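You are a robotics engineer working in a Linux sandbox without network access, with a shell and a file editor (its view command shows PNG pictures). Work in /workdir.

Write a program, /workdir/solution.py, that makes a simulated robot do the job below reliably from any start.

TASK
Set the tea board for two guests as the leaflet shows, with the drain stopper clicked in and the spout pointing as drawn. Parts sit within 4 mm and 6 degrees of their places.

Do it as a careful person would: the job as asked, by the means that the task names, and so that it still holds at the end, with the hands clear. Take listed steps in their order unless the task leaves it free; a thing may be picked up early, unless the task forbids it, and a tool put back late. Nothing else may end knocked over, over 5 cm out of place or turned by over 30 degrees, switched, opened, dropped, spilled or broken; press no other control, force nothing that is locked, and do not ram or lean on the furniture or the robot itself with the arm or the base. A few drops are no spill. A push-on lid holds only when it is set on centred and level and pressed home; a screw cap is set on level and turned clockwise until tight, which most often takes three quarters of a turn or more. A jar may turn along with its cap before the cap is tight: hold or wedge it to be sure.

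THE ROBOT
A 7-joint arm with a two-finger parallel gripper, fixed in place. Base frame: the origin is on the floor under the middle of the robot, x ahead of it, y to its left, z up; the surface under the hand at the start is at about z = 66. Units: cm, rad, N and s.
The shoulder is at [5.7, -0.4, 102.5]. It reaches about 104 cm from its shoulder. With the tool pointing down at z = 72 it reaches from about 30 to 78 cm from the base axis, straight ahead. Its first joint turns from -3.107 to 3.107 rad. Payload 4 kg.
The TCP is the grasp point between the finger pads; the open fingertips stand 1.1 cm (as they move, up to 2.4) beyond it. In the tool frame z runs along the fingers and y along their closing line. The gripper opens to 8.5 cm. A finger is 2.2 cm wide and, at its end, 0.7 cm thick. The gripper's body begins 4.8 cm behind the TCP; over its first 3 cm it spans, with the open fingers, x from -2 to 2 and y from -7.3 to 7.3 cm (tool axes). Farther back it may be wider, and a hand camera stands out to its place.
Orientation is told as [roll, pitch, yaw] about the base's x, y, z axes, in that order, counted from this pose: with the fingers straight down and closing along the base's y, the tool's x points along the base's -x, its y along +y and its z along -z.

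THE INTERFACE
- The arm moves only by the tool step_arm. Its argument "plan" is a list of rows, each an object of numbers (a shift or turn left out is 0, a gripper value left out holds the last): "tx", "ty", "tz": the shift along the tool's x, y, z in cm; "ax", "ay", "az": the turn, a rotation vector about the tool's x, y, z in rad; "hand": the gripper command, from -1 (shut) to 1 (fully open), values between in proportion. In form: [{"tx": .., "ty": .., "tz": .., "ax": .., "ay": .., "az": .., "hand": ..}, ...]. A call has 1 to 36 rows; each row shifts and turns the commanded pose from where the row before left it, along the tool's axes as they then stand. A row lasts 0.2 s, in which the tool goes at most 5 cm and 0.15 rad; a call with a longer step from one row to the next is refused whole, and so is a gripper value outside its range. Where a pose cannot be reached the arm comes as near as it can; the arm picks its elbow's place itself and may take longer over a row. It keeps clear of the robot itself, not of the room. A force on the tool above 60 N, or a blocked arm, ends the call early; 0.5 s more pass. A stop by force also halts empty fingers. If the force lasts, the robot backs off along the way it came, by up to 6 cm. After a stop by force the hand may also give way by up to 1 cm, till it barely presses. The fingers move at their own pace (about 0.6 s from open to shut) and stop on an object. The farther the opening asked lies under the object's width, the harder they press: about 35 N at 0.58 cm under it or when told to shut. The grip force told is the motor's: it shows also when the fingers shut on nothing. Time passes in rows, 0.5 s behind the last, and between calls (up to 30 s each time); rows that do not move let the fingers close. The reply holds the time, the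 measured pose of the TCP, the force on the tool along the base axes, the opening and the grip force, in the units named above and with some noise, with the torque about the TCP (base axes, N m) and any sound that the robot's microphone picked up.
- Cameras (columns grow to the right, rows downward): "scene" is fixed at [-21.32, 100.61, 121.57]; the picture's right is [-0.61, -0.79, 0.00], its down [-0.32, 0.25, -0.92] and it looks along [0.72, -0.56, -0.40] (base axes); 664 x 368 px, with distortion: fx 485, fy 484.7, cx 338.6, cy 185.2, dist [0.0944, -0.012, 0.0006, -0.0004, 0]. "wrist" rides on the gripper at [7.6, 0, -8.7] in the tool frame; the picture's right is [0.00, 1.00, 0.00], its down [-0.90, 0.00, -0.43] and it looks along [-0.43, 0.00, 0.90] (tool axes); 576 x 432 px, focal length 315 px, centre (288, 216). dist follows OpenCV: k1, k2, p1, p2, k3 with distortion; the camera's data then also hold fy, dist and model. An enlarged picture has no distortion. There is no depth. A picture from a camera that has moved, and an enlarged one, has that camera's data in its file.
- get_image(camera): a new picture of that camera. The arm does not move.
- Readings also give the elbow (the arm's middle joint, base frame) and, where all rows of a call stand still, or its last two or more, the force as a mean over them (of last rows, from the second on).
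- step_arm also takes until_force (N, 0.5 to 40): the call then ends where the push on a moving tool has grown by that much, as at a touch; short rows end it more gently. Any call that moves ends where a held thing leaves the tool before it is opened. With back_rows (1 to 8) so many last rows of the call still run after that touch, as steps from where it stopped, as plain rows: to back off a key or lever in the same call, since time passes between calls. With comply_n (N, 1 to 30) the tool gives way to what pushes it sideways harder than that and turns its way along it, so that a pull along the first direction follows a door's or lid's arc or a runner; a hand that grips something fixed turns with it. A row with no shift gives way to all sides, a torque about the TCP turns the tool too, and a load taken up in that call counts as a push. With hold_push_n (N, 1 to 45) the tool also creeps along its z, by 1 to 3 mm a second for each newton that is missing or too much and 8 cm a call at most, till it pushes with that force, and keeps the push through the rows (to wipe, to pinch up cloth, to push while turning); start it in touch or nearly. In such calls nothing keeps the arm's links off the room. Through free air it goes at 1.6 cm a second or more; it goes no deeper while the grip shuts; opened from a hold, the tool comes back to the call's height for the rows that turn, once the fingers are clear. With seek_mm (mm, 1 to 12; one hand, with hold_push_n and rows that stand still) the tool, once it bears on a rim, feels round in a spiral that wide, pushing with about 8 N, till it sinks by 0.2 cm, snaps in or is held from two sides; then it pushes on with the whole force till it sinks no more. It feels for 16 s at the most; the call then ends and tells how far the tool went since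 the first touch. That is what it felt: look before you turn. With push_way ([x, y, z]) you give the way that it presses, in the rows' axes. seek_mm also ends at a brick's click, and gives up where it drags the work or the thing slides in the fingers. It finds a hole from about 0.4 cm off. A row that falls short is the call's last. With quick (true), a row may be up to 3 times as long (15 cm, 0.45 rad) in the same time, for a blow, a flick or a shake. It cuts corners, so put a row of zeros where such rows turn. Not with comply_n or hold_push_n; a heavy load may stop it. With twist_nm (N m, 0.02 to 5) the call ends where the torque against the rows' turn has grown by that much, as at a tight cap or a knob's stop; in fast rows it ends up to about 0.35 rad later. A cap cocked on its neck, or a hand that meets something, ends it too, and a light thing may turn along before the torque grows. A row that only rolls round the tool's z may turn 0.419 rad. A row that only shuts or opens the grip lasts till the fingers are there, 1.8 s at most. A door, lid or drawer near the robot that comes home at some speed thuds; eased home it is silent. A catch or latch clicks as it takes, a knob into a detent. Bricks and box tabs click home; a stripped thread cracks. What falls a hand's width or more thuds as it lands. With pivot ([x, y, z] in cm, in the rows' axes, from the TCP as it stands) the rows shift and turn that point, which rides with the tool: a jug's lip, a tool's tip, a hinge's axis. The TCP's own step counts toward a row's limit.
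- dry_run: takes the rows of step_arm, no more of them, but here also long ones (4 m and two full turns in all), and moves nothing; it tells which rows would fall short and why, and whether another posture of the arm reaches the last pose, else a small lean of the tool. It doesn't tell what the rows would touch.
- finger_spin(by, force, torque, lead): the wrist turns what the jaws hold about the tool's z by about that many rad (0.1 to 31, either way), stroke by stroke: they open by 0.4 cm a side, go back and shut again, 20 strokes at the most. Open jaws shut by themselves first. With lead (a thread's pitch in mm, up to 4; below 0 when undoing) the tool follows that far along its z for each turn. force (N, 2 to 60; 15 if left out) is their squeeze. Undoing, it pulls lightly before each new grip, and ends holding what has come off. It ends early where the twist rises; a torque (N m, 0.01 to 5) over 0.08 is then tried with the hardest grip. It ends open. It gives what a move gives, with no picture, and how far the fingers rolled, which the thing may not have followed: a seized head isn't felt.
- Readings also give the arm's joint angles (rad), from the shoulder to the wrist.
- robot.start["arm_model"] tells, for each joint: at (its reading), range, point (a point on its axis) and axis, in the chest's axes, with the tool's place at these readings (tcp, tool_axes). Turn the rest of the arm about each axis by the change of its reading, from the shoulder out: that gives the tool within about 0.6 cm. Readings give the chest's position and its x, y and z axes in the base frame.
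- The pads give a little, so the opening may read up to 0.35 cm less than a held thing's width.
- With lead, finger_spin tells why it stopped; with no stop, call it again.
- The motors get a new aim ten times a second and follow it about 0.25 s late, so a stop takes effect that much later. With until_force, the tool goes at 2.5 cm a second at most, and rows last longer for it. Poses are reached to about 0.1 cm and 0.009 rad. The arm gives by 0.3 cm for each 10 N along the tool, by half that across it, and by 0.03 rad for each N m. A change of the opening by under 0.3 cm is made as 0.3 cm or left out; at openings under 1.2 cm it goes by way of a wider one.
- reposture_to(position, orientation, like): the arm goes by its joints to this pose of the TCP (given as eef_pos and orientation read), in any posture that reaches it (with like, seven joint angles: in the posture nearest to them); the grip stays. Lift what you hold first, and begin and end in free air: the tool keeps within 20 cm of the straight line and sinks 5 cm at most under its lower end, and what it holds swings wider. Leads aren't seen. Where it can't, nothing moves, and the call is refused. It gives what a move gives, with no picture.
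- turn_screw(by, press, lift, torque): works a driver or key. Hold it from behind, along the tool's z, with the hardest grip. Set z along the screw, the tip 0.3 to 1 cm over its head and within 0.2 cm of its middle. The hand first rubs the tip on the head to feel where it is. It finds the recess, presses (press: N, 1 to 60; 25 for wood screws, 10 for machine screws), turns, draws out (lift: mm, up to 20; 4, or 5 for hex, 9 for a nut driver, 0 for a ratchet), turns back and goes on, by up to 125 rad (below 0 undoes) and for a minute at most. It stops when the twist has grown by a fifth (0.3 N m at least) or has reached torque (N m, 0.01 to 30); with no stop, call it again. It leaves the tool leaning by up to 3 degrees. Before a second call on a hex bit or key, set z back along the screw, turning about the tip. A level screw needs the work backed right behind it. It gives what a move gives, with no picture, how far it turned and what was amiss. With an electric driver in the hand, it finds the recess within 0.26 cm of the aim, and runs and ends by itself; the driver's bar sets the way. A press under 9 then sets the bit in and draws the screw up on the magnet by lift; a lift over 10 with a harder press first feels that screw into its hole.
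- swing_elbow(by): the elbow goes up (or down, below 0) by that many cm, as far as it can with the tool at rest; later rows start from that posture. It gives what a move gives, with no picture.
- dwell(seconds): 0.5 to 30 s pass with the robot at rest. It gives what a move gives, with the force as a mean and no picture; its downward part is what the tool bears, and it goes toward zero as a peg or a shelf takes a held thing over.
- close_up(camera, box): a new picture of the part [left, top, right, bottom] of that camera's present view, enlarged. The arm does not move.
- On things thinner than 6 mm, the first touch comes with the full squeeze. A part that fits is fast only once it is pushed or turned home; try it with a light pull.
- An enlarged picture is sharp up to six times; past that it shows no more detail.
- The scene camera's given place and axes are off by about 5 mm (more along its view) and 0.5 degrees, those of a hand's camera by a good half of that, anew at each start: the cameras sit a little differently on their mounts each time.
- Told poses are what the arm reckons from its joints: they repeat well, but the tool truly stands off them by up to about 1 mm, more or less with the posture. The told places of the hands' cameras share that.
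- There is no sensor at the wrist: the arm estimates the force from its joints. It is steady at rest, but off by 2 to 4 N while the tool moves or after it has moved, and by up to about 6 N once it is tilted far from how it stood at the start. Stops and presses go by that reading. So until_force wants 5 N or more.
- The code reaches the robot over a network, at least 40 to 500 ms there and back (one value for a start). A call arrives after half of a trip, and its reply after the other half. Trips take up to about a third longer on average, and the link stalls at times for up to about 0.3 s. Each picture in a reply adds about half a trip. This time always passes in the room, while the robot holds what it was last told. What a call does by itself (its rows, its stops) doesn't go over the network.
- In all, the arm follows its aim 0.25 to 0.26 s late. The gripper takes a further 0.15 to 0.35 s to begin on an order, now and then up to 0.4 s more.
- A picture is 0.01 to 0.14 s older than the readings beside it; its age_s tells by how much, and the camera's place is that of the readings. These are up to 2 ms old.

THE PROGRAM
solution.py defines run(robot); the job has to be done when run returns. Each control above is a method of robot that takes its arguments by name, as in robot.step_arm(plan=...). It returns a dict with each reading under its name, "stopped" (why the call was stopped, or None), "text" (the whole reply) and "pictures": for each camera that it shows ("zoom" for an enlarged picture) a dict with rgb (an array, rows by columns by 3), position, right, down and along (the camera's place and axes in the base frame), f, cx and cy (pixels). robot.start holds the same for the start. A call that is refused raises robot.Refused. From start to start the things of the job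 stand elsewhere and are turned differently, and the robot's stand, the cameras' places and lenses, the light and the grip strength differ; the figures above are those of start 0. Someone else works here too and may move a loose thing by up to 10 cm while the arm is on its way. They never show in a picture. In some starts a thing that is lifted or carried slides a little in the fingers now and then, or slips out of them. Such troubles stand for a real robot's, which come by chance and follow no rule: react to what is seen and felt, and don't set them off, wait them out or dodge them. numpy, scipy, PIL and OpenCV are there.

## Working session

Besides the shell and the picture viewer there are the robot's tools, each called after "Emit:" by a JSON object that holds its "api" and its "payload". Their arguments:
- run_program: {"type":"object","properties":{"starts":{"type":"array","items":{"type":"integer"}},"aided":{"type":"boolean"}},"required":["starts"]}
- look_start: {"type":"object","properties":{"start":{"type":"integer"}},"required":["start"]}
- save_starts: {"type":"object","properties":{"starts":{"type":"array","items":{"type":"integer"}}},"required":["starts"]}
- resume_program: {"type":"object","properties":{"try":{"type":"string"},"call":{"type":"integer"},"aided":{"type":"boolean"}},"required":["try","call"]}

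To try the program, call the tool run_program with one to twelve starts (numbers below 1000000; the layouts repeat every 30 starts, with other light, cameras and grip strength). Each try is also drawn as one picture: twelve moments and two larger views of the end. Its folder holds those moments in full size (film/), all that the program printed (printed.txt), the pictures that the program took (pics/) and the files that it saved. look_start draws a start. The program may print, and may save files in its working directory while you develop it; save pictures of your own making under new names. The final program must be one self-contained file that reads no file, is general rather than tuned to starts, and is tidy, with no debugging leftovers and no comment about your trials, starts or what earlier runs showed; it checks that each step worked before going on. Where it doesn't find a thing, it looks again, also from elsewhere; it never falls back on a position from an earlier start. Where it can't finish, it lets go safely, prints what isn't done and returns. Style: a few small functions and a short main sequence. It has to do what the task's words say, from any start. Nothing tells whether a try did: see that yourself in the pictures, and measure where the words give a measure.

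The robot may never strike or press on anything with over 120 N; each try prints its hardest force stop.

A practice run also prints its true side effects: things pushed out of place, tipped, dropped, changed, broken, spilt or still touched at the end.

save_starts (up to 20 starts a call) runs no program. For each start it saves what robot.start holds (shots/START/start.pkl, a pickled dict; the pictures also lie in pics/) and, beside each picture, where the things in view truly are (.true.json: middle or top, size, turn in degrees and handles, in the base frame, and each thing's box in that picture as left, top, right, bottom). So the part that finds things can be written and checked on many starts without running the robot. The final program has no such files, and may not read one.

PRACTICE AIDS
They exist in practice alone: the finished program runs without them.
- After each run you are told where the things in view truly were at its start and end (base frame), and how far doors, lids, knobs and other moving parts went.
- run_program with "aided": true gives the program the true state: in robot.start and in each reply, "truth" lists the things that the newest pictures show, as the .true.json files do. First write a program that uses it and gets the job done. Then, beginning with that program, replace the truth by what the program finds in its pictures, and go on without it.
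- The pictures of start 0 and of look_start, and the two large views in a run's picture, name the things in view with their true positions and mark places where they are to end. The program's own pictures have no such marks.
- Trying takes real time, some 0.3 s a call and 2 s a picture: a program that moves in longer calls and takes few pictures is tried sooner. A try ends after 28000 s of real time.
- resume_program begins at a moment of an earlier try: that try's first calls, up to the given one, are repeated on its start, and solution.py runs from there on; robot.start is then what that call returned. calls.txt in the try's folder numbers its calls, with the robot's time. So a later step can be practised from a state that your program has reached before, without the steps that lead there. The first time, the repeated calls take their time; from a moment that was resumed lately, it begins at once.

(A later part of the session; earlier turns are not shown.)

```bash
cd /workdir && sed -n 1020,1520p solution.py
```

```text
            raise Lost(thing, "is not where it was")
        self.move(thing, seen.pose)
        if thing.shape.grips and thing.shape.period == TAU and not self.arm.grasp:
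            reverse = self.fit(view, thing, 0.15, turned=HALF_TURN)
            if reverse.score > seen.score + 0.03 and min(seen.in_view, reverse.in_view) > 0.75:
                self.move(thing, reverse.pose)

    def measure_held(self, view):
        """Updates how the held part lies in the hand."""
        grasp, sway = self.arm.grasp, self.arm.grasp.grip.sway
        seen = self.best_fit(view, grasp.part, [(0.1, 0.08, 0.01), (0.3, 0.4, 0.3 * sway), (0.5, 0.7, sway)])
        if seen.support < 0.8 * grasp.part.shape.least:
            raise Trouble(f"the {grasp.part.kind} cannot be made out in the hand")
        grasp.part.pose, grasp.hand = seen.pose, np.linalg.inv(seen.pose) @ self.arm.pose


def rests_on(thing, base):
    return thing is base or (thing.base is not None and rests_on(thing.base, base))


# ---------------------------------------------------------------- looking for things

def over(point, turn, height, tilt=None):
    """The hand, turned so far from straight out, with its camera on the point from this height."""
    azimuth = heading_of(point) + turn
    tilt = tilt or np.clip((np.hypot(*(point - SHOULDER)[:2]) - 45) / 65 * np.cos(turn), 0.2, 0.8)
    axes, back = hand_axes(azimuth, tilt), np.tan(tilt - 0.34) * np.array([np.cos(azimuth), np.sin(azimuth), 0])
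    return frame(point + height * (UP - back) - axes @ CAMERA_PLACE, axes)


def beside(point, height):
    """Hand poses that see the point from its left, from above and from its right."""
    hand = over(point, 0, height)
    return [shifted(hand, side * height * hand[:3, 1]) for side in (-0.3, 0, 0.3)]


def fan(scene, turns):
    """Hand poses that overlook the table, near and far, at these turns from the board."""
    headings = heading_of(scene.board.pose[:3, 3]) + np.array(turns)
    return [over(on_table(heading, radius), 0, 42)
            for radius, order in ((50, headings), (78, headings[::-1])) for heading in order]


def find_board(scene):
    """Finds the board and the leaflet from high up; gives the views."""
    def overview(heading):
        return over(on_table(heading, 82), 0, 56, 0.82)

    arm, views = scene.arm, []
    arm.rise(max(0, TABLE_Z + 38 - arm.pose[2, 3]), 4)
    for heading in (0.15, 0.5, -0.2):
        if arm.reposture(overview(heading)):
            break
    for headings in ((0.15, 0.5, 0.85), (1.2, 0.65, 0.3, -0.2), (-0.6, -1.1, 1.6, 2.0)):
        views += scene.views_from(map(overview, headings))
        things = {thing.kind: thing for thing in find(views, ["board", "leaflet"], [])}
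        if len(things) == 2:
            scene.board, scene.things = things["board"], list(things.values())
            return views
    raise Trouble("the board and its leaflet were not found")


def check_camera(scene, views):
    """Corrects the camera's seat and the views by the board, and settles on which side its drain is."""
    for _ in range(3):
        scene.mount, pose = calibrate(views, scene.board.pose)
        for view in views:
            view.seat(scene.mount)
        scene.board.pose = max((pose, pose @ HALF_TURN),
                               key=lambda way: sum(fit_board(view, way).score for view in views[:3]))


def survey(scene, kinds):
    """Finds the board, checks the camera against it, and finds a part for each of the kinds."""
    far, board = find_board(scene), scene.board
    near = scene.views_from(over(board.pose[:3, 3], turn, height) for turn, height in ((-1.7, 38), (0, 32), (1.7, 38)))
    near += scene.views_from(fan(scene, (0.3, -0.05, -0.4, -0.75)))
    check_camera(scene, near + far)
    parts = find(near, kinds, scene.things)
    scene.things += parts
    for kind in dict.fromkeys(kinds):
        for _ in range(kinds.count(kind) - sum(part.kind == kind for part in parts)):
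            scene.things.append(search(scene, Thing(kind, board.pose)))
    scene.at_first = [replace(thing) for thing in scene.things]


def search(scene, thing):
    """Finds a thing that is not where it was noted, standing or fallen; looks there first, then all around."""
    spot = np.r_[thing.pose[:2, 3], TABLE_Z]
    levels = {TABLE_Z}
    if clearance(spot, [scene.board]) < 8 and thing is not scene.board:
        levels |= {TABLE_Z + 2.15, TABLE_Z + 5.5}
    if thing.base:
        levels.add(thing.pose[2, 3])
    known = [other for other in scene.without(thing) if other is not thing.base]
    leans = SHAPES[thing.kind].leans
    for hands in (beside(spot, 32), beside(spot, 45), fan(scene, (0.9, 0.55, 0.15, -0.2, -0.55, -0.9, -1.25))):
        for found in find(scene.views_from(hands), [thing.kind], known, levels, (0.0, *leans)):
            if not leans:
                return found
            score, found = ranked(scene.views_from(beside(found.pose[:3, 3], 22)), attitudes(found), known)[0]
            if score > found.shape.least - 0.1:
                return found
    raise Trouble(f"the {thing.kind} was not found")


def relocate(scene, thing):
    found = search(scene, thing)
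    scene.move(thing, turned_toward(found.pose, thing.pose, found.shape.period))
    thing.lean = found.lean
    if thing.base and (thing.lean or clearance(thing.pose[:3, 3], [thing.base]) > 0.5):
        thing.base = None


def strays(scene, view, part):
    """Updates the other loose parts in view; gives those that are not where they were."""
    missing = []
    for thing in scene.without(part):
        if thing.shape.grips and not thing.base:
            seen = scene.fit(view, thing, 0.25)
            if seen.in_view > 0.7 and seen.support > thing.shape.least + 0.15:
                scene.move(thing, seen.pose)
            elif seen.in_view > 0.5 and seen.score < thing.shape.least - 0.15:
                missing.append(thing)
    return missing


# ---------------------------------------------------------------- handling one part

@dataclass(eq=False)
class Place:
    kind: str
    spot: tuple             # in the frame of what the part stands on
    on: "Place" = None      # None is the board
    slack: float = 0.25     # how far over its seat the part may stand when it is let go
    part: Thing = None
    filled: bool = False

    def base(self, scene):
        return self.on.part if self.on else scene.board

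    def drawn(self, scene):
        """The pose that the leaflet gives it on the board."""
        return (self.on.drawn(scene) if self.on else scene.board.pose) @ frame(self.spot)

    def pose(self, scene):
        """The seat on what the part stands on, a little toward the drawn pose."""
        base = self.base(scene).pose
        seat = apply(base, self.spot)
        toward = np.clip(self.drawn(scene)[:3, 3] - seat, -0.25, 0.25) * (0.25, 0.25, 0)
        return upright(*(seat + toward), yaw_of(base))


def viewpoint(hand):
    """Where the hand looks from at what it grips in this pose."""
    return shifted(hand, -11 * hand[:3, 2])


def free_poses(scene, part):
    """Poses that leave the part room, in easy reach, on the stretch of the table where the things stood at first."""
    others, points = scene.without(part), replace(part, pose=np.eye(4)).points()
    area = cv2.convexHull(np.vstack([thing.points()[:, :2] for thing in scene.at_first]).astype(np.float32))
    spots = [on_table(heading, radius) for heading, radius in product(np.arange(-2, 2, 0.05), range(28, 84, 3))]
    spots = np.array([spot for spot in spots if cv2.pointPolygonTest(area, spot[:2], True) > 2])
    worth = np.minimum(clearance(spots, others) - part.shape.radius, 5) - abs(np.hypot(*spots.T[:2]) - 56) / 8
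    poses = [upright(*spot, yaw) for spot in spots[np.argsort(-worth)[:40]] for yaw in ALL_TURNS[::3]]
    poses = np.array(poses + [thing.pose for thing in scene.at_first if thing.kind == part.kind])
    room = clearance(np.array([apply(pose, points) for pose in poses]), others).min(1)
    return poses[room >= min(2.5, room.max() - 0.3)]


def grasp_aside(scene, part):
    """The best grasp for getting the part to a free spot of the table."""
    targets = free_poses(scene, part)
    if part.lean:
        return choose_righting(part, targets, scene.things)
    target = min(targets, key=lambda pose: abs(np.hypot(*pose[:2, 3]) - 58))
    return replace(choose_grasp(part, target, 0, scene.things), change=np.eye(4))


def grasps_for(scene, place, parts):
    """Grasps in the order of their need: of what is on the parts, of the parts, of what is in their way."""
    for thing in scene.things:
        if thing.base in parts or (thing in parts and thing.lean):
            yield grasp_aside(scene, thing)
    for period in (SHAPES[place.kind].period, 0):
        grasps = [choose_grasp(part, place.pose(scene), period, scene.things) for part in parts if not part.lean]
        yield from sorted(grasps, key=lambda grasp: grasp.cost)
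    gaps = {thing: clearance(parts[0].points(), [thing]).min() for thing in scene.things
            if thing.shape.grips and not thing.base and thing not in parts}
    for thing in sorted(gaps, key=gaps.get):
        if gaps[thing] < 2.5:
            yield grasp_aside(scene, thing)


def approach(scene, place):
    """Goes over a part for the place, till it is seen to stand where its grasp was chosen for."""
    parts = [place.part] if place.part else [thing for thing in scene.things
                                             if thing.kind == place.kind and not thing.base]
    checked = set()
    for _ in range(10):
        grasp = next((grasp for grasp in grasps_for(scene, place, parts) if grasp.hand is not None), None)
        if grasp is None:
            draw_nearer(scene, parts[0])
            continue
        part, planned = grasp.part, grasp.part.pose
        view = scene.look_from(viewpoint(part.pose @ grasp.hand))
        scene.measure(view, part)
        missing = [thing for thing in strays(scene, view, part) if thing not in checked]
        for thing in missing:
            with suppress(Trouble):
                relocate(scene, thing)
        checked.update(missing)
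        if not missing and stayed(planned, part.pose):
            if grasp.change is None:
                return grasp
            move_aside(scene, grasp)
    raise Trouble(f"the {place.kind} could not be made out")


def stayed(before, after):
    return apart(before, after) < 0.5 and abs(wrap(yaw_of(after) - yaw_of(before))) < 0.2


def pick_up(scene, grasp):
    arm, part, planned = scene.arm, grasp.part, grasp.part.pose
    hand = planned @ grasp.hand
    arm.set_opening(grasp.opening)
    arm.follow([drawn_in(shifted(hand, UP * (arm.pose[2, 3] - hand[2, 3]))),
                shifted(hand, UP * (part.shape.height - grasp.grip.lowest + 1.5))], 3)
    scene.measure(scene.look(), part)
    if not stayed(planned, part.pose):
        raise Trouble(f"the {part.kind} has moved")
    hand = part.pose @ grasp.hand
    above = shifted(hand, UP * (part.shape.height - grasp.grip.lowest + 0.8))
    if not arm.arrives([above, hand], 0.5, until_force=10):
        raise Trouble(f"the fingers met something on their way to the {part.kind}")
    arm.set_opening(0)
    if abs(arm.opening - grasp.grip.width) > 0.45:
        arm.set_opening(grasp.opening)
        raise Lost(part, "did not come between the fingers")
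    held = np.linalg.inv(arm.pose) @ part.pose
    held[1, 3] = np.linalg.inv(grasp.hand)[1, 3]
    grasp.hand, part.base, arm.grasp = np.linalg.inv(held), None, grasp
    arm.rise(3, 0.8)


def line_up(scene, place):
    """Brings the held part over its place, by sight of both; gives the pose that it is to get."""
    arm, grasp = scene.arm, scene.arm.grasp
    targets = np.array([place.pose(scene) @ upright(0, 0, 0, turn) for turn in like_turns(grasp.period)])
    target, _ = choose_release(grasp, targets, scene.things)
    scene.travel(shifted(target, UP * 3) @ grasp.hand)
    for _ in range(3):
        view = scene.look()
        scene.measure_held(view)
        scene.measure(view, place.base(scene))
        target = turned_toward(place.pose(scene), target, grasp.period)
        if apart(target, grasp.part.pose) < 0.4 and lean_of(grasp.part.pose) < 0.04:
            break
        arm.follow([shifted(target, UP * 3) @ grasp.hand], 1.5)
    return target


def tip_in(scene, target):
    """Dips the grate's outer corner into the board, slides it home there and levels it."""
    arm, axes = scene.arm, scene.board.pose[:3, :3]
    outward, toward_robot = target[:3, 3] - scene.board.pose[:3, 3], SHOULDER - target[:3, 3]
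    signs = np.sign([outward @ axes[:, 0], toward_robot @ axes[:, 1], 0])
    way, corner = axes @ signs, axes @ (signs * (7.25, 9.5, 0))
    downhill = unit(axes @ (signs * (9.5, 7.25, 0)))
    tipped = nudged(target, np.r_[UP * 1.15, np.cross(UP, downhill) * 0.85 / (corner @ downhill)])
    poses = [shifted(tipped, UP * 1.2 - 0.3 * way), shifted(tipped, -0.3 * way), shifted(tipped, 0.2 * way),
             shifted(target, UP * 0.3 + 0.2 * way)]
    arm.follow([pose @ arm.grasp.hand for pose in poses], 0.2)


def lower(scene, target, slack):
    """Lowers the held part till it bears on something; tells whether that is at the target."""
    arm, grasp = scene.arm, scene.arm.grasp
    if grasp.part.kind == "grate" and abs(wrap(yaw_of(target) - yaw_of(scene.board.pose), np.pi)) < 0.02:
        tip_in(scene, target)
    else:
        arm.follow([shifted(target, UP * 1.1) @ grasp.hand], 0.8)
        arm.follow([shifted(target, UP * 0.8) @ grasp.hand], 0.15)
    for _ in range(2):
        if not arm.touch(shifted(arm.pose, UP * (target[2, 3] - 1 - grasp.part.pose[2, 3]))):
            raise Trouble(f"nothing was felt under the {grasp.part.kind}")
        if grasp.part.pose[2, 3] < target[2, 3] + slack:
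            return True
    return False


def let_go(arm):
    """Opens the fingers a little and lifts them clear of the part."""
    part, arm.grasp = arm.grasp.part, None
    part.pose = upright(*part.pose[:3, 3], yaw_of(part.pose))
    arm.set_opening(min(arm.opening + RELEASE_GAP, FULL_OPENING))
    arm.follow([drawn_in(shifted(arm.pose, UP * height)) for height in (0.5, 1.2, 2.2, 3.4, 4.6)], 1.5)


def put_aside(scene):
    """Sets the held part down on a free spot of the table."""
    arm, grasp = scene.arm, scene.arm.grasp
    target, _ = choose_release(grasp, free_poses(scene, grasp.part), scene.things)
    scene.travel(shifted(target, UP * 3) @ grasp.hand)
    view = scene.look()
    with suppress(Trouble):
        scene.measure_held(view)
    arm.follow([shifted(target, UP * 1.2) @ grasp.hand], 0.8)
    arm.touch(shifted(target, -UP) @ grasp.hand)
    let_go(arm)
    grasp.part.pose = target


def move_aside(scene, grasp):
    """Picks up a part and sets it on the table with the lean that the grasp was chosen for."""
    part = grasp.part
    pick_up(scene, grasp)
    part.lean, part.pose, grasp.hand = grasp.lean, part.pose @ grasp.change, np.linalg.inv(grasp.change) @ grasp.hand
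    put_aside(scene)
    relocate(scene, part)


def set_down(scene, place):
    """Sets the held part in its place, and lets go only if it sinks to its seat; gives a view of it there."""
    arm, part = scene.arm, scene.arm.grasp.part
    for _ in range(3):
        target = line_up(scene, place)
        if lower(scene, target, place.slack if arm.grasp.period == part.shape.period else 2):
            break
        arm.rise(2, 0.8)
    else:
        raise Trouble(f"the {part.kind} does not sink to its seat")
    hand = arm.pose
    let_go(arm)
    place.part, part.base, part.pose[2, 3] = part, place.base(scene), target[2, 3]
    return scene.look_from(viewpoint(hand))


def error_of(part, target):
    """How far the part is noted to be from the target; 1 is 4 mm or 6 degrees."""
    turn = wrap(yaw_of(part.pose) - yaw_of(target), part.shape.period) if part.shape.period else 0
    shift = np.linalg.norm((part.pose[:3, 3] - target[:3, 3]) * (1, 1, 0.6))
    return max(shift / 0.4, abs(turn) / 0.105, lean_of(part.pose) / 0.06)


def sits_right(scene, place, view, tolerance):
    """Measures a part that was set down against the board."""
    part = place.part
    scene.measure(view, scene.board)
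    scene.measure(view, part)
    part.pose = turned_toward(part.pose, place.pose(scene), part.shape.period)
    return error_of(part, place.pose(scene)) < tolerance


def press_home(scene, stopper):
    """Presses the stopper with the shut fingertips till it snaps in."""
    arm, snaps = scene.arm, scene.arm.snaps
    hand = fingertip_pose(apply(stopper.pose, UP * stopper.shape.height), scene.things)
    arm.set_opening(0)
    scene.travel(shifted(hand, UP * 1))
    arm.touch(shifted(hand, -UP * 0.6))
    for force in (28, 35, 42):
        if arm.snaps == snaps:
            arm.step([{}] * 15, hold_push_n=force, push_way=(-UP @ arm.pose[:3, :3]).tolist())
    arm.rise(3, 0.5)
    arm.rise(4)
    return arm.snaps > snaps


def fingertip_pose(point, things):
    """The easiest hand pose that has the shut fingertips' lowest edge on this point."""
    hands, tilts = [], []
    for tilt, azimuth in product(TILTS[:7], heading_of(point) + np.array([0, -0.6, 0.6])):
        axes = hand_axes(azimuth, tilt)
        hands.append(frame(point + axes @ (min(1.1, 5 * tilt), 0, -fingertip(0)), axes))
        tilts.append(tilt)
    hands = np.array(hands)
    costs = pose_costs(np.array([shifted(hand, UP * 0.7) for hand in hands]), 0, things) + 3 * np.array(tilts)
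    if not np.isfinite(costs.min()):
        raise Trouble("a fingertip cannot get there")
    return hands[costs.argmin()]


def draw_nearer(scene, part):
    """Draws a coaster that cannot be gripped toward the robot, with a fingertip in one of its hollows."""
    if part.kind != "coaster":
        raise Trouble(f"the {part.kind} cannot be gripped where it stands")
    arm, others = scene.arm, [thing for thing in scene.things if thing is not part]
    pulls = [-5 * np.array([np.cos(a), np.sin(a), 0]) for a in heading_of(part.pose[:3, 3]) + np.array([0, -0.5, 0.5])]
    pull = max(pulls, key=lambda way: min(clearance(part.points() + way, others).min(), 2))
    hollow = max(apply(part.pose, [(-2.7, 0, 0.95), (2.7, 0, 0.95)]), key=lambda point: point @ pull)
    hand = fingertip_pose(hollow + 0.3 * unit(pull), others)
    arm.set_opening(0)
    scene.travel(shifted(hand, UP * 1.5))
    arm.touch(shifted(hand, -UP * 0.5))
    arm.arrives([shifted(arm.pose, UP * 0.05 + pull)], 0.4, until_force=10)
    arm.rise(4)
    part.pose = shifted(part.pose, pull)
    relocate(scene, part)


def free_hand(scene):
    scene.arm.rise(4, 0.8)
    if scene.arm.grasp:
        put_aside(scene)


def fill(scene, place):
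    """Gets a part into the place, with further tries where a step goes wrong, unless its base has moved."""
    trouble = None
    for tolerance in (0.5, 0.5, 0.6, 0.7, 0.8, 0.8, 0.8):
        try:
            if trouble:
                free_hand(scene)
            if isinstance(trouble, Lost):
                relocate(scene, trouble.thing)
            if place.on and error_of(place.on.part, place.on.drawn(scene)) > 1.2:
                place.on.filled = False
                return
            grasp = approach(scene, place)
            if not (grasp.part.base and sits_right(scene, place, scene.look(), 0.7 * tolerance)):
                pick_up(scene, grasp)
                if not sits_right(scene, place, set_down(scene, place), tolerance):
                    raise Trouble(f"the {place.kind} does not sit right")
            if place.kind == "stopper" and not press_home(scene, place.part):
                raise Trouble("the stopper did not click in")
            place.filled = True
            return
        except Trouble as newest:
            print(newest)
            trouble = newest
    raise Trouble(f"the {place.kind} could not be set in its place")


# ---------------------------------------------------------------- the job

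def leaflet_places():
    """The leaflet's steps in their order; x runs to the right and y to the back of the board."""
    teapot, pitcher = Place("teapot", (-7.5, 5.2, 5.5)), Place("pitcher", (4.0, 5.5, 5.5))
    coasters = [Place("coaster", (x, -5.6, 5.5)) for x in (-7.3, 7.3)]
    return [Place("stopper", (*DRAIN, 2.15), slack=0.6),
            Place("grate", (-7.3, 0, 4.55)), Place("grate", (7.3, 0, 4.55)),
            teapot, Place("tortoise", (11.3, 5.5, 5.5)), pitcher,
            Place("lid", (0, 0, 4.3), teapot), Place("sieve", (0, 0, 5.0), pitcher),
            *coasters,
            *[Place(kind, (x, 0, 0.92), coaster)
              for kind, x in (("wide cup", 2.7), ("tall cup", -2.7)) for coaster in coasters]]


def seen_in_place(scene, place, views):
    part = place.part
    score = attest(views, part, [thing for thing in scene.things if thing is not part])
    return score > part.shape.least and error_of(part, place.drawn(scene)) < 0.9


def look_over(scene, places):
    """Opens the places whose parts are not seen in them, from afar or from near, and the places under those."""
    views = scene.views_from(beside(scene.board.pose[:3, 3], 32))
    attest(views, scene.board, scene.without(scene.board))
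    for place in places:
        if place.kind in ("stopper", "grate", "pitcher", "coaster") or seen_in_place(scene, place, views):
            continue
        if not seen_in_place(scene, place, scene.views_from(beside(place.part.pose[:3, 3], 24))):
            print(f"the {place.kind} has left its place")
            place.filled = (place.on or place).filled = False


def lay_out(scene, places):
    """Fills the open places in their order, till a look over the board finds none open."""
    for _ in range(2 * len(places)):
        place = next((place for place in places if not place.filled), None)
        if place is None:
            return
        for top in places:
            top.filled &= top.on is not place
        fill(scene, place)
        if all(place.filled for place in places):
            look_over(scene, places)


def run(robot):
    scene, places = Scene(Arm(robot)), leaflet_places()
    try:
        survey(scene, [place.kind for place in places])
        lay_out(scene, places)
    except (Trouble, robot.Refused) as trouble:
        print(trouble)
        with suppress(Trouble, robot.Refused):
            free_hand(scene)
    if not all(place.filled for place in places):
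        print("not done:", ", ".join(place.kind for place in places if not place.filled))
```

View /workdir/leaf.png

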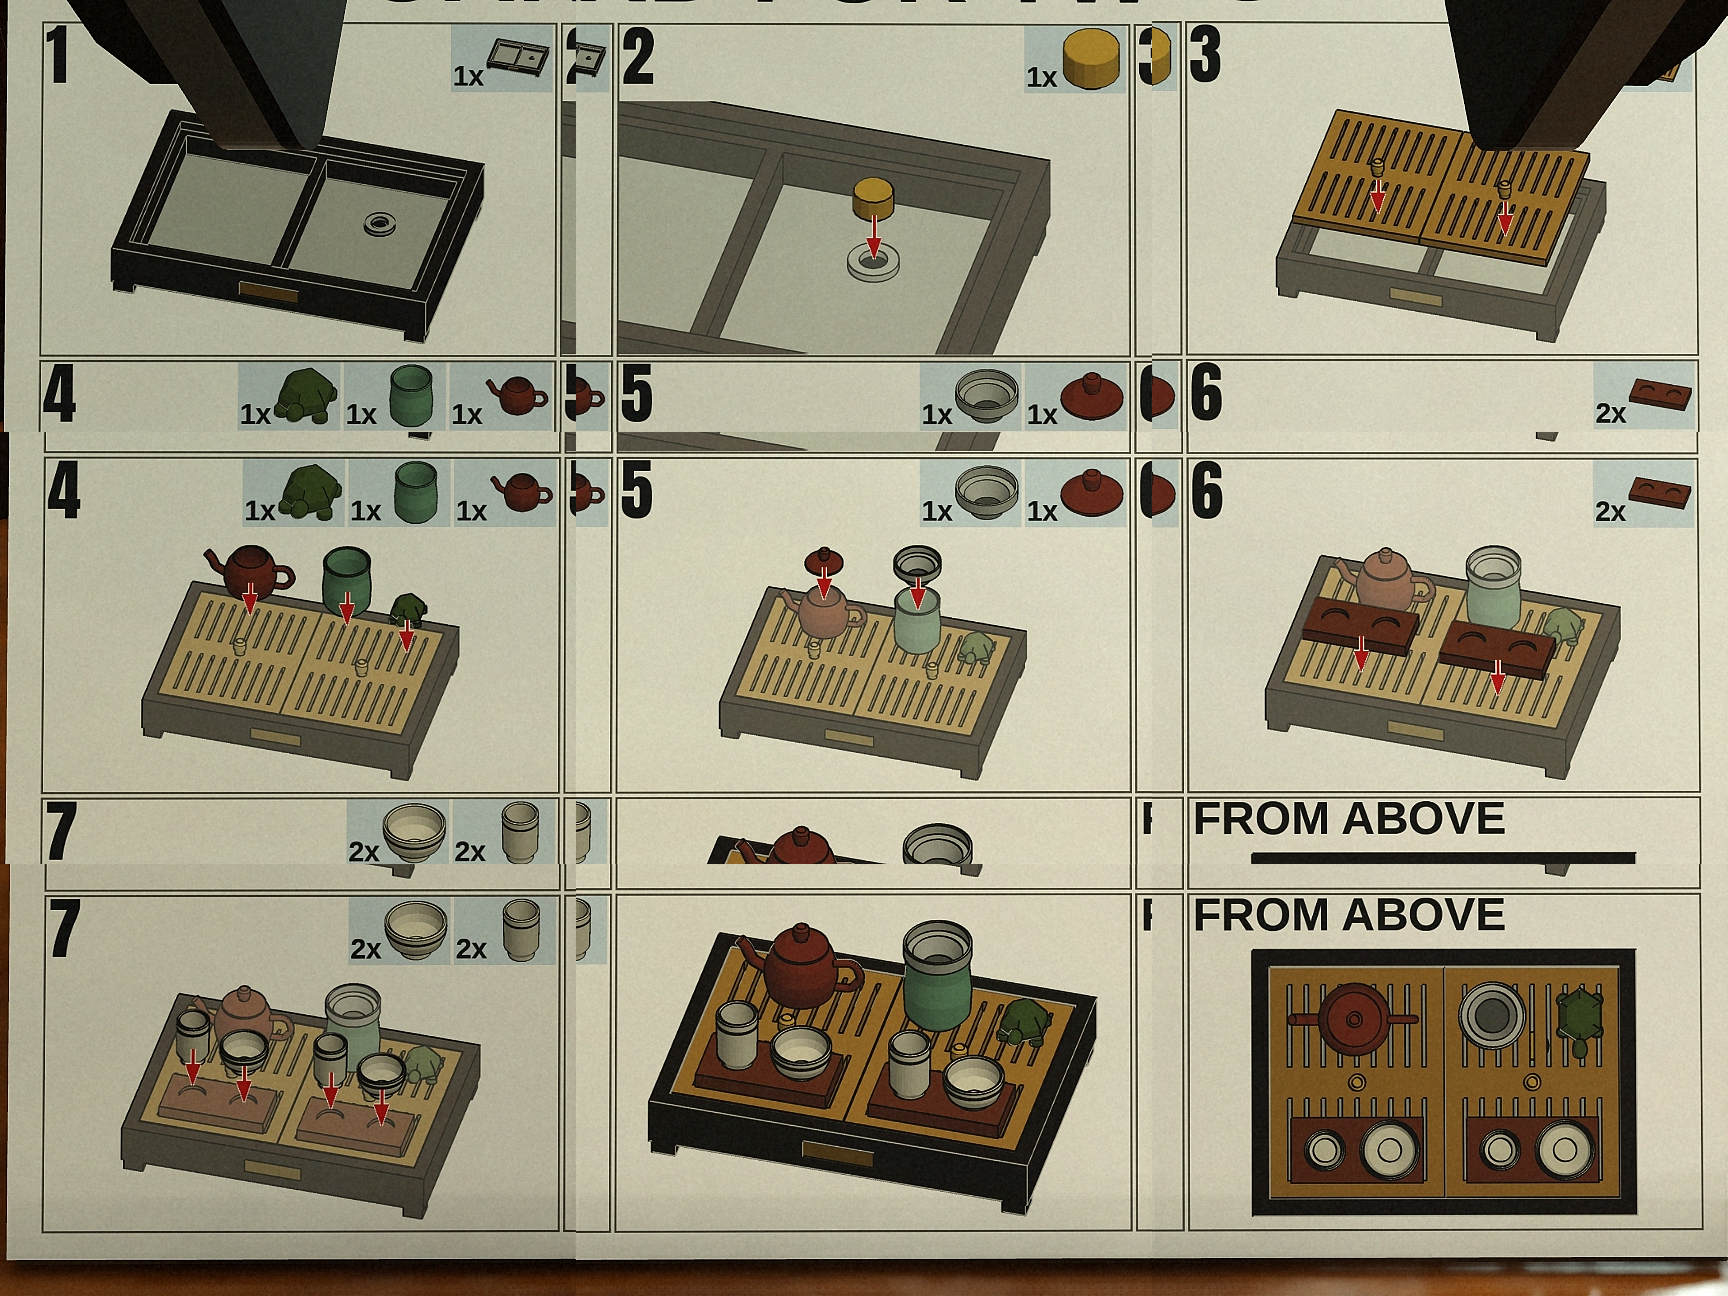

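Emit:
{"api": "run_program", "payload": {"starts": [20,21,22,23,24,25,26,27,28,29], "aided": false}}

```text
start 20: the program ran to its end; ended at 502 s after 293 calls; force stops 0; side effects: none; picture: runs/033_start20/film.png
truly, at the start (base frame, cm): draining tea board middle [50.5, 37.0, 68.7], turned -90.0 degrees; bamboo grate middle [49.5, 63.3, 67.4], turned 95.0 degrees; twin coaster middle [52.1, 13.6, 66.6], turned -89.0 degrees; tall aroma cup middle [33.3, 52.1, 68.6], turned 164.0 degrees; wide tasting cup middle [32.6, 33.7, 67.5], turned 6.0 degrees; bamboo grate middle [70.0, -5.4, 67.4], turned 85.0 degrees; twin coaster middle [67.5, 14.6, 66.6], turned 14.0 degrees; tall aroma cup middle [33.2, 44.5, 68.6], turned -140.0 degrees; wide tasting cup middle [34.3, 24.3, 67.5], turned 41.0 degrees; clay teapot middle [43.6, 13.2, 68.5], turned -92.0 degrees; clay teapot lid middle [34.8, 16.0, 67.4], turned -111.0 degrees; sharing pitcher middle [53.0, 0.2, 69.3], turned -86.0 degrees; leaf sieve middle [43.4, 1.7, 67.3], turned -95.0 degrees; clay tortoise middle [52.1, -9.2, 67.3], turned -156.0 degrees; drain stopper middle [42.2, -6.1, 66.9], turned -50.0 degrees
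truly, at the end (base frame, cm): draining tea board middle [50.5, 37.0, 68.7], turned -90.0 degrees; bamboo grate middle [50.4, 29.6, 71.9], turned 90.0 degrees; twin coaster middle [44.8, 29.7, 72.1], turned -90.0 degrees; tall aroma cup middle [44.9, 32.5, 75.0], turned 174.0 degrees; wide tasting cup middle [45.0, 41.7, 73.9], turned 6.0 degrees; bamboo grate middle [50.4, 44.4, 71.9], turned 90.0 degrees; twin coaster middle [44.9, 44.4, 72.1], turned 90.0 degrees; tall aroma cup middle [44.9, 47.1, 75.0], turned -131.0 degrees; wide tasting cup middle [44.9, 27.0, 73.9], turned 60.0 degrees; clay teapot middle [55.8, 44.6, 74.0], turned -90.0 degrees; clay teapot lid middle [55.8, 44.6, 77.2], turned -21.0 degrees; sharing pitcher middle [56.1, 33.0, 74.8], turned -56.0 degrees; leaf sieve middle [56.1, 33.0, 77.8], turned -75.0 degrees; clay tortoise middle [55.5, 25.7, 72.7], turned -90.0 degrees; leaflet middle [84.3, 47.5, 79.3], turned -89.0 degrees

start 21: the program ran to its end; ended at 563 s after 295 calls; force stops 0; side effects: none; picture: runs/033_start21/film.png
truly, at the start (base frame, cm): draining tea board middle [55.5, 27.0, 68.7], turned -90.0 degrees; bamboo grate middle [54.4, 63.5, 67.4], turned -47.0 degrees; twin coaster middle [61.6, 3.3, 66.6], turned -98.0 degrees; tall aroma cup middle [42.3, 47.2, 68.6], turned -82.0 degrees; wide tasting cup middle [36.7, 23.6, 67.5], turned -97.0 degrees; bamboo grate middle [73.6, -19.3, 67.4], turned -91.0 degrees; twin coaster middle [77.7, 6.6, 66.6], turned -96.0 degrees; tall aroma cup middle [36.2, 43.6, 68.6], turned -4.0 degrees; wide tasting cup middle [39.8, 14.1, 67.5], turned -91.0 degrees; clay teapot middle [51.5, 2.1, 68.5], turned -90.0 degrees; clay teapot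 lid middle [43.1, -0.1, 67.4], turned -83.0 degrees; sharing pitcher middle [59.4, -7.2, 69.3], turned -91.0 degrees; leaf sieve middle [47.4, -9.8, 67.3], turned -102.0 degrees; clay tortoise middle [52.7, -20.2, 67.3], turned -15.0 degrees; drain stopper middle [40.5, 6.4, 66.9], turned 71.0 degrees
truly, at the end (base frame, cm): draining tea board middle [55.5, 27.0, 68.7], turned -90.0 degrees; bamboo grate middle [55.4, 19.6, 71.9], turned -90.0 degrees; twin coaster middle [49.8, 34.3, 72.1], turned -90.0 degrees; tall aroma cup middle [49.9, 22.3, 75.0], turned -72.0 degrees; wide tasting cup middle [49.9, 31.7, 73.9], turned -98.0 degrees; bamboo grate middle [55.4, 34.4, 71.9], turned -90.0 degrees; twin coaster middle [49.9, 19.6, 72.1], turned 90.0 degrees; tall aroma cup middle [49.9, 37.0, 75.0], turned 6.0 degrees; wide tasting cup middle [49.9, 16.9, 73.9], turned -81.0 degrees; clay teapot middle [60.7, 34.6, 74.0], turned -91.0 degrees; clay teapot lid middle [60.7, 34.6, 77.2], turned -13.0 degrees; sharing pitcher middle [61.0, 23.0, 74.8], turned -61.0 degrees; leaf sieve middle [61.1, 23.0, 77.8], turned -62.0 degrees; clay tortoise middle [60.4, 15.7, 72.7], turned -90.0 degrees; drain stopper middle [58.5, 19.5, 69.1], turned 71.0 degrees; leaflet middle [83.4, 38.2, 79.3], turned -85.0 degrees

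start 22: the program ran to its end; ended at 536 s after 295 calls; force stops 0; side effects: none; picture: runs/033_start22/film.png
truly, at the start (base frame, cm): draining tea board middle [60.5, 32.0, 68.7], turned -90.0 degrees; bamboo grate middle [59.0, 65.6, 67.4], turned -169.0 degrees; twin coaster middle [65.5, 3.6, 66.6], turned -81.0 degrees; tall aroma cup middle [43.7, 46.7, 68.6], turned -39.0 degrees; wide tasting cup middle [43.3, 24.0, 67.5], turned -99.0 degrees; bamboo grate middle [82.5, -13.8, 67.4], turned -88.0 degrees; twin coaster middle [82.1, 0.8, 66.7], turned 10.0 degrees; tall aroma cup middle [43.0, 37.6, 68.6], turned -81.0 degrees; wide tasting cup middle [43.4, 16.5, 67.5], turned 89.0 degrees; clay teapot middle [57.2, 6.7, 68.5], turned -93.0 degrees; clay teapot lid middle [49.1, 7.1, 67.4], turned -58.0 degrees; sharing pitcher middle [76.9, 11.9, 69.3], turned 152.0 degrees; leaf sieve middle [56.3, -4.6, 67.3], turned -116.0 degrees; clay tortoise middle [57.1, -14.6, 67.3], turned -63.0 degrees; drain stopper middle [47.4, -0.3, 66.9], turned -26.0 degrees
truly, at the end (base frame, cm): draining tea board middle [60.5, 32.0, 68.7], turned -90.0 degrees; bamboo grate middle [60.4, 24.6, 71.9], turned 90.0 degrees; twin coaster middle [54.8, 39.3, 72.1], turned 90.0 degrees; tall aroma cup middle [54.9, 42.2, 75.0], turned -19.0 degrees; wide tasting cup middle [54.9, 36.7, 73.9], turned -99.0 degrees; bamboo grate middle [60.4, 39.4, 71.9], turned -90.0 degrees; twin coaster middle [54.9, 24.7, 72.1], turned 90.0 degrees; tall aroma cup middle [55.0, 27.4, 75.0], turned -61.0 degrees; wide tasting cup middle [54.9, 22.0, 73.9], turned 89.0 degrees; clay teapot middle [65.9, 39.6, 74.0], turned -90.0 degrees; clay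 teapot lid middle [65.8, 39.7, 77.2], turned -99.0 degrees; sharing pitcher middle [66.1, 27.9, 74.8], turned 171.0 degrees; leaf sieve middle [66.1, 28.0, 77.8], turned -107.0 degrees; clay tortoise middle [65.5, 20.6, 72.7], turned -90.0 degrees; drain stopper middle [63.5, 24.5, 69.1], turned -1.0 degrees; leaflet middle [85.6, 45.5, 79.3], turned -91.0 degrees

start 23: the program ran to its end; ended at 569 s after 339 calls; force stops 0; side effects: none; picture: runs/033_start23/film.png
truly, at the start (base frame, cm): draining tea board middle [55.5, 42.0, 68.7], turned -90.0 degrees; bamboo grate middle [60.1, 73.8, 67.4], turned -105.0 degrees; twin coaster middle [64.1, 16.0, 66.6], turned 22.0 degrees; tall aroma cup middle [38.3, 58.0, 68.6], turned -73.0 degrees; wide tasting cup middle [40.0, 37.7, 67.5], turned -88.0 degrees; bamboo grate middle [77.2, -0.4, 67.4], turned -91.0 degrees; twin coaster middle [76.8, 22.0, 66.6], turned 110.0 degrees; tall aroma cup middle [37.8, 44.8, 68.6], turned -88.0 degrees; wide tasting cup middle [39.2, 25.9, 67.5], turned -97.0 degrees; clay teapot middle [52.7, 16.8, 68.5], turned -81.0 degrees; clay teapot lid middle [43.0, 17.8, 67.4], turned -67.0 degrees; sharing pitcher middle [62.9, 6.0, 69.3], turned 90.0 degrees; leaf sieve middle [47.2, 5.3, 67.3], turned -36.0 degrees; clay tortoise middle [61.8, -1.9, 67.3], turned -66.0 degrees; drain stopper middle [70.0, 39.7, 66.9], turned 0.0 degrees
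truly, at the end (base frame, cm): draining tea board middle [55.5, 42.0, 68.7], turned -90.0 degrees; bamboo grate middle [55.4, 34.7, 71.9], turned -90.0 degrees; twin coaster middle [50.0, 49.4, 72.1], turned 90.0 degrees; tall aroma cup middle [50.0, 52.1, 75.0], turned -63.0 degrees; wide tasting cup middle [49.9, 32.1, 73.9], turned -29.0 degrees; bamboo grate middle [55.6, 49.4, 71.9], turned -90.0 degrees; twin coaster middle [49.9, 34.8, 72.1], turned -90.0 degrees; tall aroma cup middle [49.9, 37.6, 75.0], turned -69.0 degrees; wide tasting cup middle [50.1, 46.7, 73.9], turned -75.0 degrees; clay teapot middle [60.7, 49.6, 74.0], turned -91.0 degrees; clay teapot lid middle [60.7, 49.6, 77.2], turned 72.0 degrees; sharing pitcher middle [61.0, 38.0, 74.8], turned 110.0 degrees; leaf sieve middle [61.0, 38.1, 77.8], turned -85.0 degrees; clay tortoise middle [60.5, 30.7, 72.7], turned -90.0 degrees; drain stopper middle [58.5, 34.5, 69.1], turned 23.0 degrees; leaflet middle [88.6, 51.5, 79.3], turned -92.0 degrees
the grate slipped out of the fingers
the wide cup is not where it was

start 24: the program ran to its end; ended at 536 s after 313 calls; force stops 0; side effects: none; picture: runs/033_start24/film.png
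truly, at the start (base frame, cm): draining tea board middle [55.5, 27.0, 68.7], turned -90.0 degrees; bamboo grate middle [60.4, 60.5, 67.4], turned 63.0 degrees; twin coaster middle [60.5, 2.5, 66.6], turned -90.0 degrees; tall aroma cup middle [40.9, 54.8, 68.6], turned 46.0 degrees; wide tasting cup middle [37.1, 24.2, 67.5], turned -85.0 degrees; bamboo grate middle [75.0, -18.6, 67.4], turned -34.0 degrees; twin coaster middle [74.0, 3.7, 66.6], turned -11.0 degrees; tall aroma cup middle [37.9, 42.3, 68.6], turned 31.0 degrees; wide tasting cup middle [37.5, 12.3, 67.5], turned -102.0 degrees; clay teapot middle [52.5, 3.2, 68.5], turned -84.0 degrees; clay teapot lid middle [43.5, -0.5, 67.4], turned -90.0 degrees; sharing pitcher middle [57.8, -8.3, 69.3], turned -85.0 degrees; leaf sieve middle [46.7, -12.7, 67.3], turned 108.0 degrees; clay tortoise middle [56.4, -17.3, 67.3], turned 110.0 degrees; drain stopper middle [44.1, 4.7, 66.9], turned 23.0 degrees
truly, at the end (base frame, cm): draining tea board middle [55.5, 27.0, 68.7], turned -90.0 degrees; bamboo grate middle [55.4, 19.6, 71.9], turned 90.0 degrees; twin coaster middle [49.9, 19.7, 72.1], turned -90.0 degrees; tall aroma cup middle [49.9, 37.1, 75.0], turned 57.0 degrees; wide tasting cup middle [49.9, 31.6, 73.9], turned -85.0 degrees; bamboo grate middle [55.4, 34.4, 71.9], turned 90.0 degrees; twin coaster middle [49.8, 34.4, 72.1], turned 90.0 degrees; tall aroma cup middle [49.8, 22.5, 75.0], turned 51.0 degrees; wide tasting cup middle [49.9, 17.0, 73.9], turned -102.0 degrees; clay teapot middle [60.7, 34.5, 74.0], turned -90.0 degrees; clay teapot lid middle [60.6, 34.6, 77.2], turned -11.0 degrees; sharing pitcher middle [61.1, 23.1, 74.8], turned -55.0 degrees; leaf sieve middle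 [61.1, 23.1, 77.8], turned 158.0 degrees; clay tortoise middle [60.5, 15.8, 72.7], turned -90.0 degrees; drain stopper middle [58.5, 19.5, 69.1], turned -56.0 degrees; leaflet middle [86.9, 32.2, 79.3], turned -97.0 degrees
the teapot slipped out of the fingers

start 25: the program ran to its end; ended at 541 s after 296 calls; force stops 0; side effects: none; picture: runs/033_start25/film.png
truly, at the start (base frame, cm): draining tea board middle [55.5, 42.0, 68.7], turned -90.0 degrees; bamboo grate middle [52.9, 80.0, 67.4], turned -76.0 degrees; twin coaster middle [62.0, 16.7, 66.6], turned -89.0 degrees; tall aroma cup middle [37.6, 55.7, 68.6], turned 68.0 degrees; wide tasting cup middle [45.9, 64.2, 67.5], turned 103.0 degrees; bamboo grate middle [77.9, -1.4, 67.4], turned -61.0 degrees; twin coaster middle [74.5, 21.7, 66.6], turned 115.0 degrees; tall aroma cup middle [39.7, 49.4, 68.6], turned -102.0 degrees; wide tasting cup middle [39.5, 39.2, 67.5], turned 74.0 degrees; clay teapot middle [51.5, 17.1, 68.5], turned -77.0 degrees; clay teapot lid middle [40.9, 19.3, 67.4], turned -70.0 degrees; sharing pitcher middle [58.5, 6.3, 69.3], turned -98.0 degrees; leaf sieve middle [49.1, 4.3, 67.3], turned -93.0 degrees; clay tortoise middle [52.7, -3.2, 67.3], turned 94.0 degrees; drain stopper middle [38.4, 32.9, 66.9], turned 13.0 degrees
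truly, at the end (base frame, cm): draining tea board middle [55.5, 42.0, 68.7], turned -90.0 degrees; bamboo grate middle [55.4, 34.7, 71.9], turned -90.0 degrees; twin coaster middle [49.9, 49.3, 72.1], turned -90.0 degrees; tall aroma cup middle [49.9, 52.1, 75.0], turned 78.0 degrees; wide tasting cup middle [50.0, 32.1, 73.9], turned 94.0 degrees; bamboo grate middle [55.4, 49.4, 71.9], turned -90.0 degrees; twin coaster middle [49.9, 34.8, 72.1], turned 90.0 degrees; tall aroma cup middle [49.8, 37.4, 75.0], turned -72.0 degrees; wide tasting cup middle [49.9, 46.6, 73.9], turned 104.0 degrees; clay teapot middle [60.7, 49.6, 74.0], turned -90.0 degrees; clay teapot lid middle [60.7, 49.5, 77.2], turned 68.0 degrees; sharing pitcher middle [61.0, 38.0, 74.8], turned -77.0 degrees; leaf sieve middle [61.0, 38.0, 77.8], turned 6.0 degrees; clay tortoise middle [60.5, 30.7, 72.7], turned -89.0 degrees; drain stopper middle [58.5, 34.5, 69.1], turned 4.0 degrees; leaflet middle [85.8, 52.5, 79.3], turned -90.0 degrees

start 26: the program ran to its end; ended at 517 s after 294 calls; force stops 0; side effects: none; picture: runs/033_start26/film.png
truly, at the start (base frame, cm): draining tea board middle [55.5, 32.0, 68.7], turned -90.0 degrees; bamboo grate middle [54.6, 64.6, 67.4], turned 157.0 degrees; twin coaster middle [65.0, 8.7, 66.6], turned -85.0 degrees; tall aroma cup middle [37.7, 47.6, 68.6], turned 45.0 degrees; wide tasting cup middle [36.8, 28.2, 67.5], turned -101.0 degrees; bamboo grate middle [74.6, -14.6, 67.4], turned -97.0 degrees; twin coaster middle [76.3, 3.8, 66.6], turned 6.0 degrees; tall aroma cup middle [38.1, 37.1, 68.6], turned -76.0 degrees; wide tasting cup middle [38.6, 18.1, 67.5], turned -109.0 degrees; clay teapot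 middle [50.6, 8.5, 68.5], turned -92.0 degrees; clay teapot lid middle [43.0, 6.8, 67.4], turned -100.0 degrees; sharing pitcher middle [58.5, -3.9, 69.3], turned -90.0 degrees; leaf sieve middle [48.0, -3.1, 67.3], turned -82.0 degrees; clay tortoise middle [52.3, -13.2, 67.3], turned -77.0 degrees; drain stopper middle [72.0, 21.6, 66.9], turned -112.0 degrees
truly, at the end (base frame, cm): draining tea board middle [55.5, 32.0, 68.7], turned -90.0 degrees; bamboo grate middle [55.4, 24.6, 71.9], turned 90.0 degrees; twin coaster middle [49.9, 24.7, 72.1], turned -90.0 degrees; tall aroma cup middle [49.9, 27.3, 75.0], turned 55.0 degrees; wide tasting cup middle [50.0, 36.6, 73.9], turned -101.0 degrees; bamboo grate middle [55.5, 39.4, 71.9], turned -90.0 degrees; twin coaster middle [49.9, 39.3, 72.1], turned 90.0 degrees; tall aroma cup middle [50.0, 42.0, 75.0], turned -56.0 degrees; wide tasting cup middle [49.9, 21.9, 73.9], turned -111.0 degrees; clay teapot middle [60.6, 39.5, 74.0], turned -90.0 degrees; clay teapot lid middle [60.6, 39.5, 77.2], turned 11.0 degrees; sharing pitcher middle [61.1, 28.0, 74.8], turned -60.0 degrees; leaf sieve middle [61.1, 28.0, 77.8], turned -61.0 degrees; clay tortoise middle [60.4, 20.7, 72.7], turned -90.0 degrees; drain stopper middle [58.5, 24.5, 69.1], turned -102.0 degrees; leaflet middle [90.5, 34.5, 79.3], turned -76.0 degrees

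start 27: the program ran to its end; ended at 589 s after 338 calls; force stops 0; side effects: none; picture: runs/033_start27/film.png
truly, at the start (base frame, cm): draining tea board middle [55.5, 27.0, 68.7], turned -90.0 degrees; bamboo grate middle [53.3, 61.6, 67.4], turned 114.0 degrees; twin coaster middle [61.0, 2.4, 66.6], turned -85.0 degrees; tall aroma cup middle [43.3, 47.2, 68.6], turned 132.0 degrees; wide tasting cup middle [38.1, 23.1, 67.5], turned -108.0 degrees; bamboo grate middle [75.7, -17.1, 67.4], turned -117.0 degrees; twin coaster middle [73.4, 4.2, 66.6], turned 9.0 degrees; tall aroma cup middle [38.6, 30.4, 68.6], turned 149.0 degrees; wide tasting cup middle [38.8, 12.5, 67.5], turned -125.0 degrees; clay teapot middle [53.2, 3.4, 68.5], turned -91.0 degrees; clay teapot lid middle [45.3, -0.8, 67.4], turned -96.0 degrees; sharing pitcher middle [57.7, -8.6, 69.3], turned -95.0 degrees; leaf sieve middle [47.9, -8.8, 67.3], turned 71.0 degrees; clay tortoise middle [56.6, -16.3, 67.3], turned -86.0 degrees; drain stopper middle [42.5, 5.3, 66.9], turned 166.0 degrees
truly, at the end (base frame, cm): draining tea board middle [55.5, 27.0, 68.7], turned -90.0 degrees; bamboo grate middle [55.5, 19.6, 71.9], turned 90.0 degrees; twin coaster middle [49.8, 19.5, 72.1], turned 90.0 degrees; tall aroma cup middle [49.9, 22.2, 75.0], turned 142.0 degrees; wide tasting cup middle [50.0, 31.6, 73.9], turned -107.0 degrees; bamboo grate middle [55.5, 34.4, 71.9], turned -90.0 degrees; twin coaster middle [50.0, 34.3, 72.1], turned 90.0 degrees; tall aroma cup middle [50.0, 37.0, 75.0], turned 178.0 degrees; wide tasting cup middle [49.9, 16.9, 73.9], turned -124.0 degrees; clay teapot middle [60.7, 34.6, 74.0], turned -90.0 degrees; clay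 teapot lid middle [60.7, 34.6, 77.2], turned -17.0 degrees; sharing pitcher middle [61.0, 23.0, 74.8], turned -64.0 degrees; leaf sieve middle [61.0, 23.1, 77.8], turned 100.0 degrees; clay tortoise middle [60.4, 15.7, 72.7], turned -90.0 degrees; drain stopper middle [58.5, 19.5, 69.1], turned 137.0 degrees; leaflet middle [89.2, 33.6, 79.3], turned -72.0 degrees
the teapot is not where it was
the wide cup does not sit right

start 28: the program ran to its end; ended at 549 s after 307 calls; force stops 0; side effects: none; picture: runs/033_start28/film.png
truly, at the start (base frame, cm): draining tea board middle [65.5, 32.0, 68.7], turned -90.0 degrees; bamboo grate middle [57.2, 63.8, 67.4], turned 147.0 degrees; twin coaster middle [73.6, 8.6, 66.6], turned -162.0 degrees; tall aroma cup middle [49.7, 45.0, 68.6], turned -73.0 degrees; wide tasting cup middle [47.2, 28.9, 67.5], turned -91.0 degrees; bamboo grate middle [86.3, -12.5, 67.4], turned -101.0 degrees; twin coaster middle [87.4, 5.1, 66.6], turned -161.0 degrees; tall aroma cup middle [49.9, 38.5, 68.6], turned -42.0 degrees; wide tasting cup middle [48.2, 17.7, 67.5], turned 37.0 degrees; clay teapot middle [61.5, 7.1, 68.5], turned -90.0 degrees; clay teapot lid middle [53.5, 9.1, 67.4], turned 133.0 degrees; sharing pitcher middle [69.5, -2.4, 69.3], turned -97.0 degrees; leaf sieve middle [56.2, -5.1, 67.3], turned 149.0 degrees; clay tortoise middle [65.5, -14.3, 67.3], turned 177.0 degrees; drain stopper middle [71.1, -11.5, 66.9], turned -91.0 degrees
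truly, at the end (base frame, cm): draining tea board middle [65.5, 32.0, 68.7], turned -90.0 degrees; bamboo grate middle [65.4, 24.6, 71.9], turned 90.0 degrees; twin coaster middle [59.9, 39.3, 72.1], turned -90.0 degrees; tall aroma cup middle [60.0, 27.3, 75.0], turned -39.0 degrees; wide tasting cup middle [60.0, 22.0, 73.9], turned -94.0 degrees; bamboo grate middle [65.4, 39.4, 71.9], turned -90.0 degrees; twin coaster middle [60.0, 24.7, 72.1], turned -90.0 degrees; tall aroma cup middle [59.9, 42.1, 75.0], turned -12.0 degrees; wide tasting cup middle [60.0, 36.7, 73.9], turned 48.0 degrees; clay teapot middle [70.8, 39.5, 74.0], turned -90.0 degrees; clay teapot lid middle [70.9, 39.4, 77.2], turned 103.0 degrees; sharing pitcher middle [71.0, 28.1, 74.8], turned -77.0 degrees; leaf sieve middle [71.0, 28.0, 77.8], turned 169.0 degrees; clay tortoise middle [70.5, 20.6, 72.7], turned -90.0 degrees; drain stopper middle [68.5, 24.5, 69.1], turned -50.0 degrees; leaflet middle [99.1, 43.1, 79.3], turned -96.0 degrees
the grate is not where it was

start 29: the program ran to its end; ended at 536 s after 327 calls; force stops 0; side effects: none; picture: runs/033_start29/film.png
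truly, at the start (base frame, cm): draining tea board middle [60.5, 37.0, 68.7], turned -90.0 degrees; bamboo grate middle [68.1, 69.7, 67.4], turned 73.0 degrees; twin coaster middle [63.5, 11.3, 66.6], turned 89.0 degrees; tall aroma cup middle [44.9, 50.4, 68.6], turned -123.0 degrees; wide tasting cup middle [43.7, 35.2, 67.5], turned -38.0 degrees; bamboo grate middle [78.9, -9.2, 67.4], turned -155.0 degrees; twin coaster middle [77.9, 11.1, 66.6], turned -40.0 degrees; tall aroma cup middle [41.0, 42.7, 68.6], turned -18.0 degrees; wide tasting cup middle [42.7, 27.4, 67.5], turned -95.0 degrees; clay teapot middle [55.5, 12.3, 68.5], turned -88.0 degrees; clay teapot lid middle [47.6, 11.8, 67.4], turned -66.0 degrees; sharing pitcher middle [62.7, -0.3, 69.3], turned -94.0 degrees; leaf sieve middle [53.8, 0.4, 67.3], turned -77.0 degrees; clay tortoise middle [58.9, -8.3, 67.3], turned 145.0 degrees; drain stopper middle [45.3, 18.7, 66.9], turned -11.0 degrees
truly, at the end (base frame, cm): draining tea board middle [60.5, 37.0, 68.7], turned -90.0 degrees; bamboo grate middle [60.4, 29.6, 71.9], turned 90.0 degrees; twin coaster middle [54.9, 44.3, 72.1], turned 90.0 degrees; tall aroma cup middle [54.9, 32.3, 75.0], turned -93.0 degrees; wide tasting cup middle [54.9, 41.5, 73.9], turned -38.0 degrees; bamboo grate middle [60.4, 44.4, 71.9], turned -90.0 degrees; twin coaster middle [54.9, 29.6, 72.1], turned 90.0 degrees; tall aroma cup middle [54.9, 47.0, 75.0], turned 1.0 degrees; wide tasting cup middle [55.0, 27.0, 73.9], turned -105.0 degrees; clay teapot middle [65.7, 44.5, 74.0], turned -92.0 degrees; clay teapot lid middle [65.8, 44.5, 77.2], turned 13.0 degrees; sharing pitcher middle [66.0, 33.1, 74.8], turned -64.0 degrees; leaf sieve middle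 [66.0, 32.9, 77.8], turned -87.0 degrees; clay tortoise middle [65.4, 25.7, 72.7], turned -90.0 degrees; drain stopper middle [63.5, 29.5, 69.1], turned -13.0 degrees; leaflet middle [96.6, 45.0, 79.3], turned -97.0 degrees
the grate is not where it was
the coaster slipped out of the fingers
```

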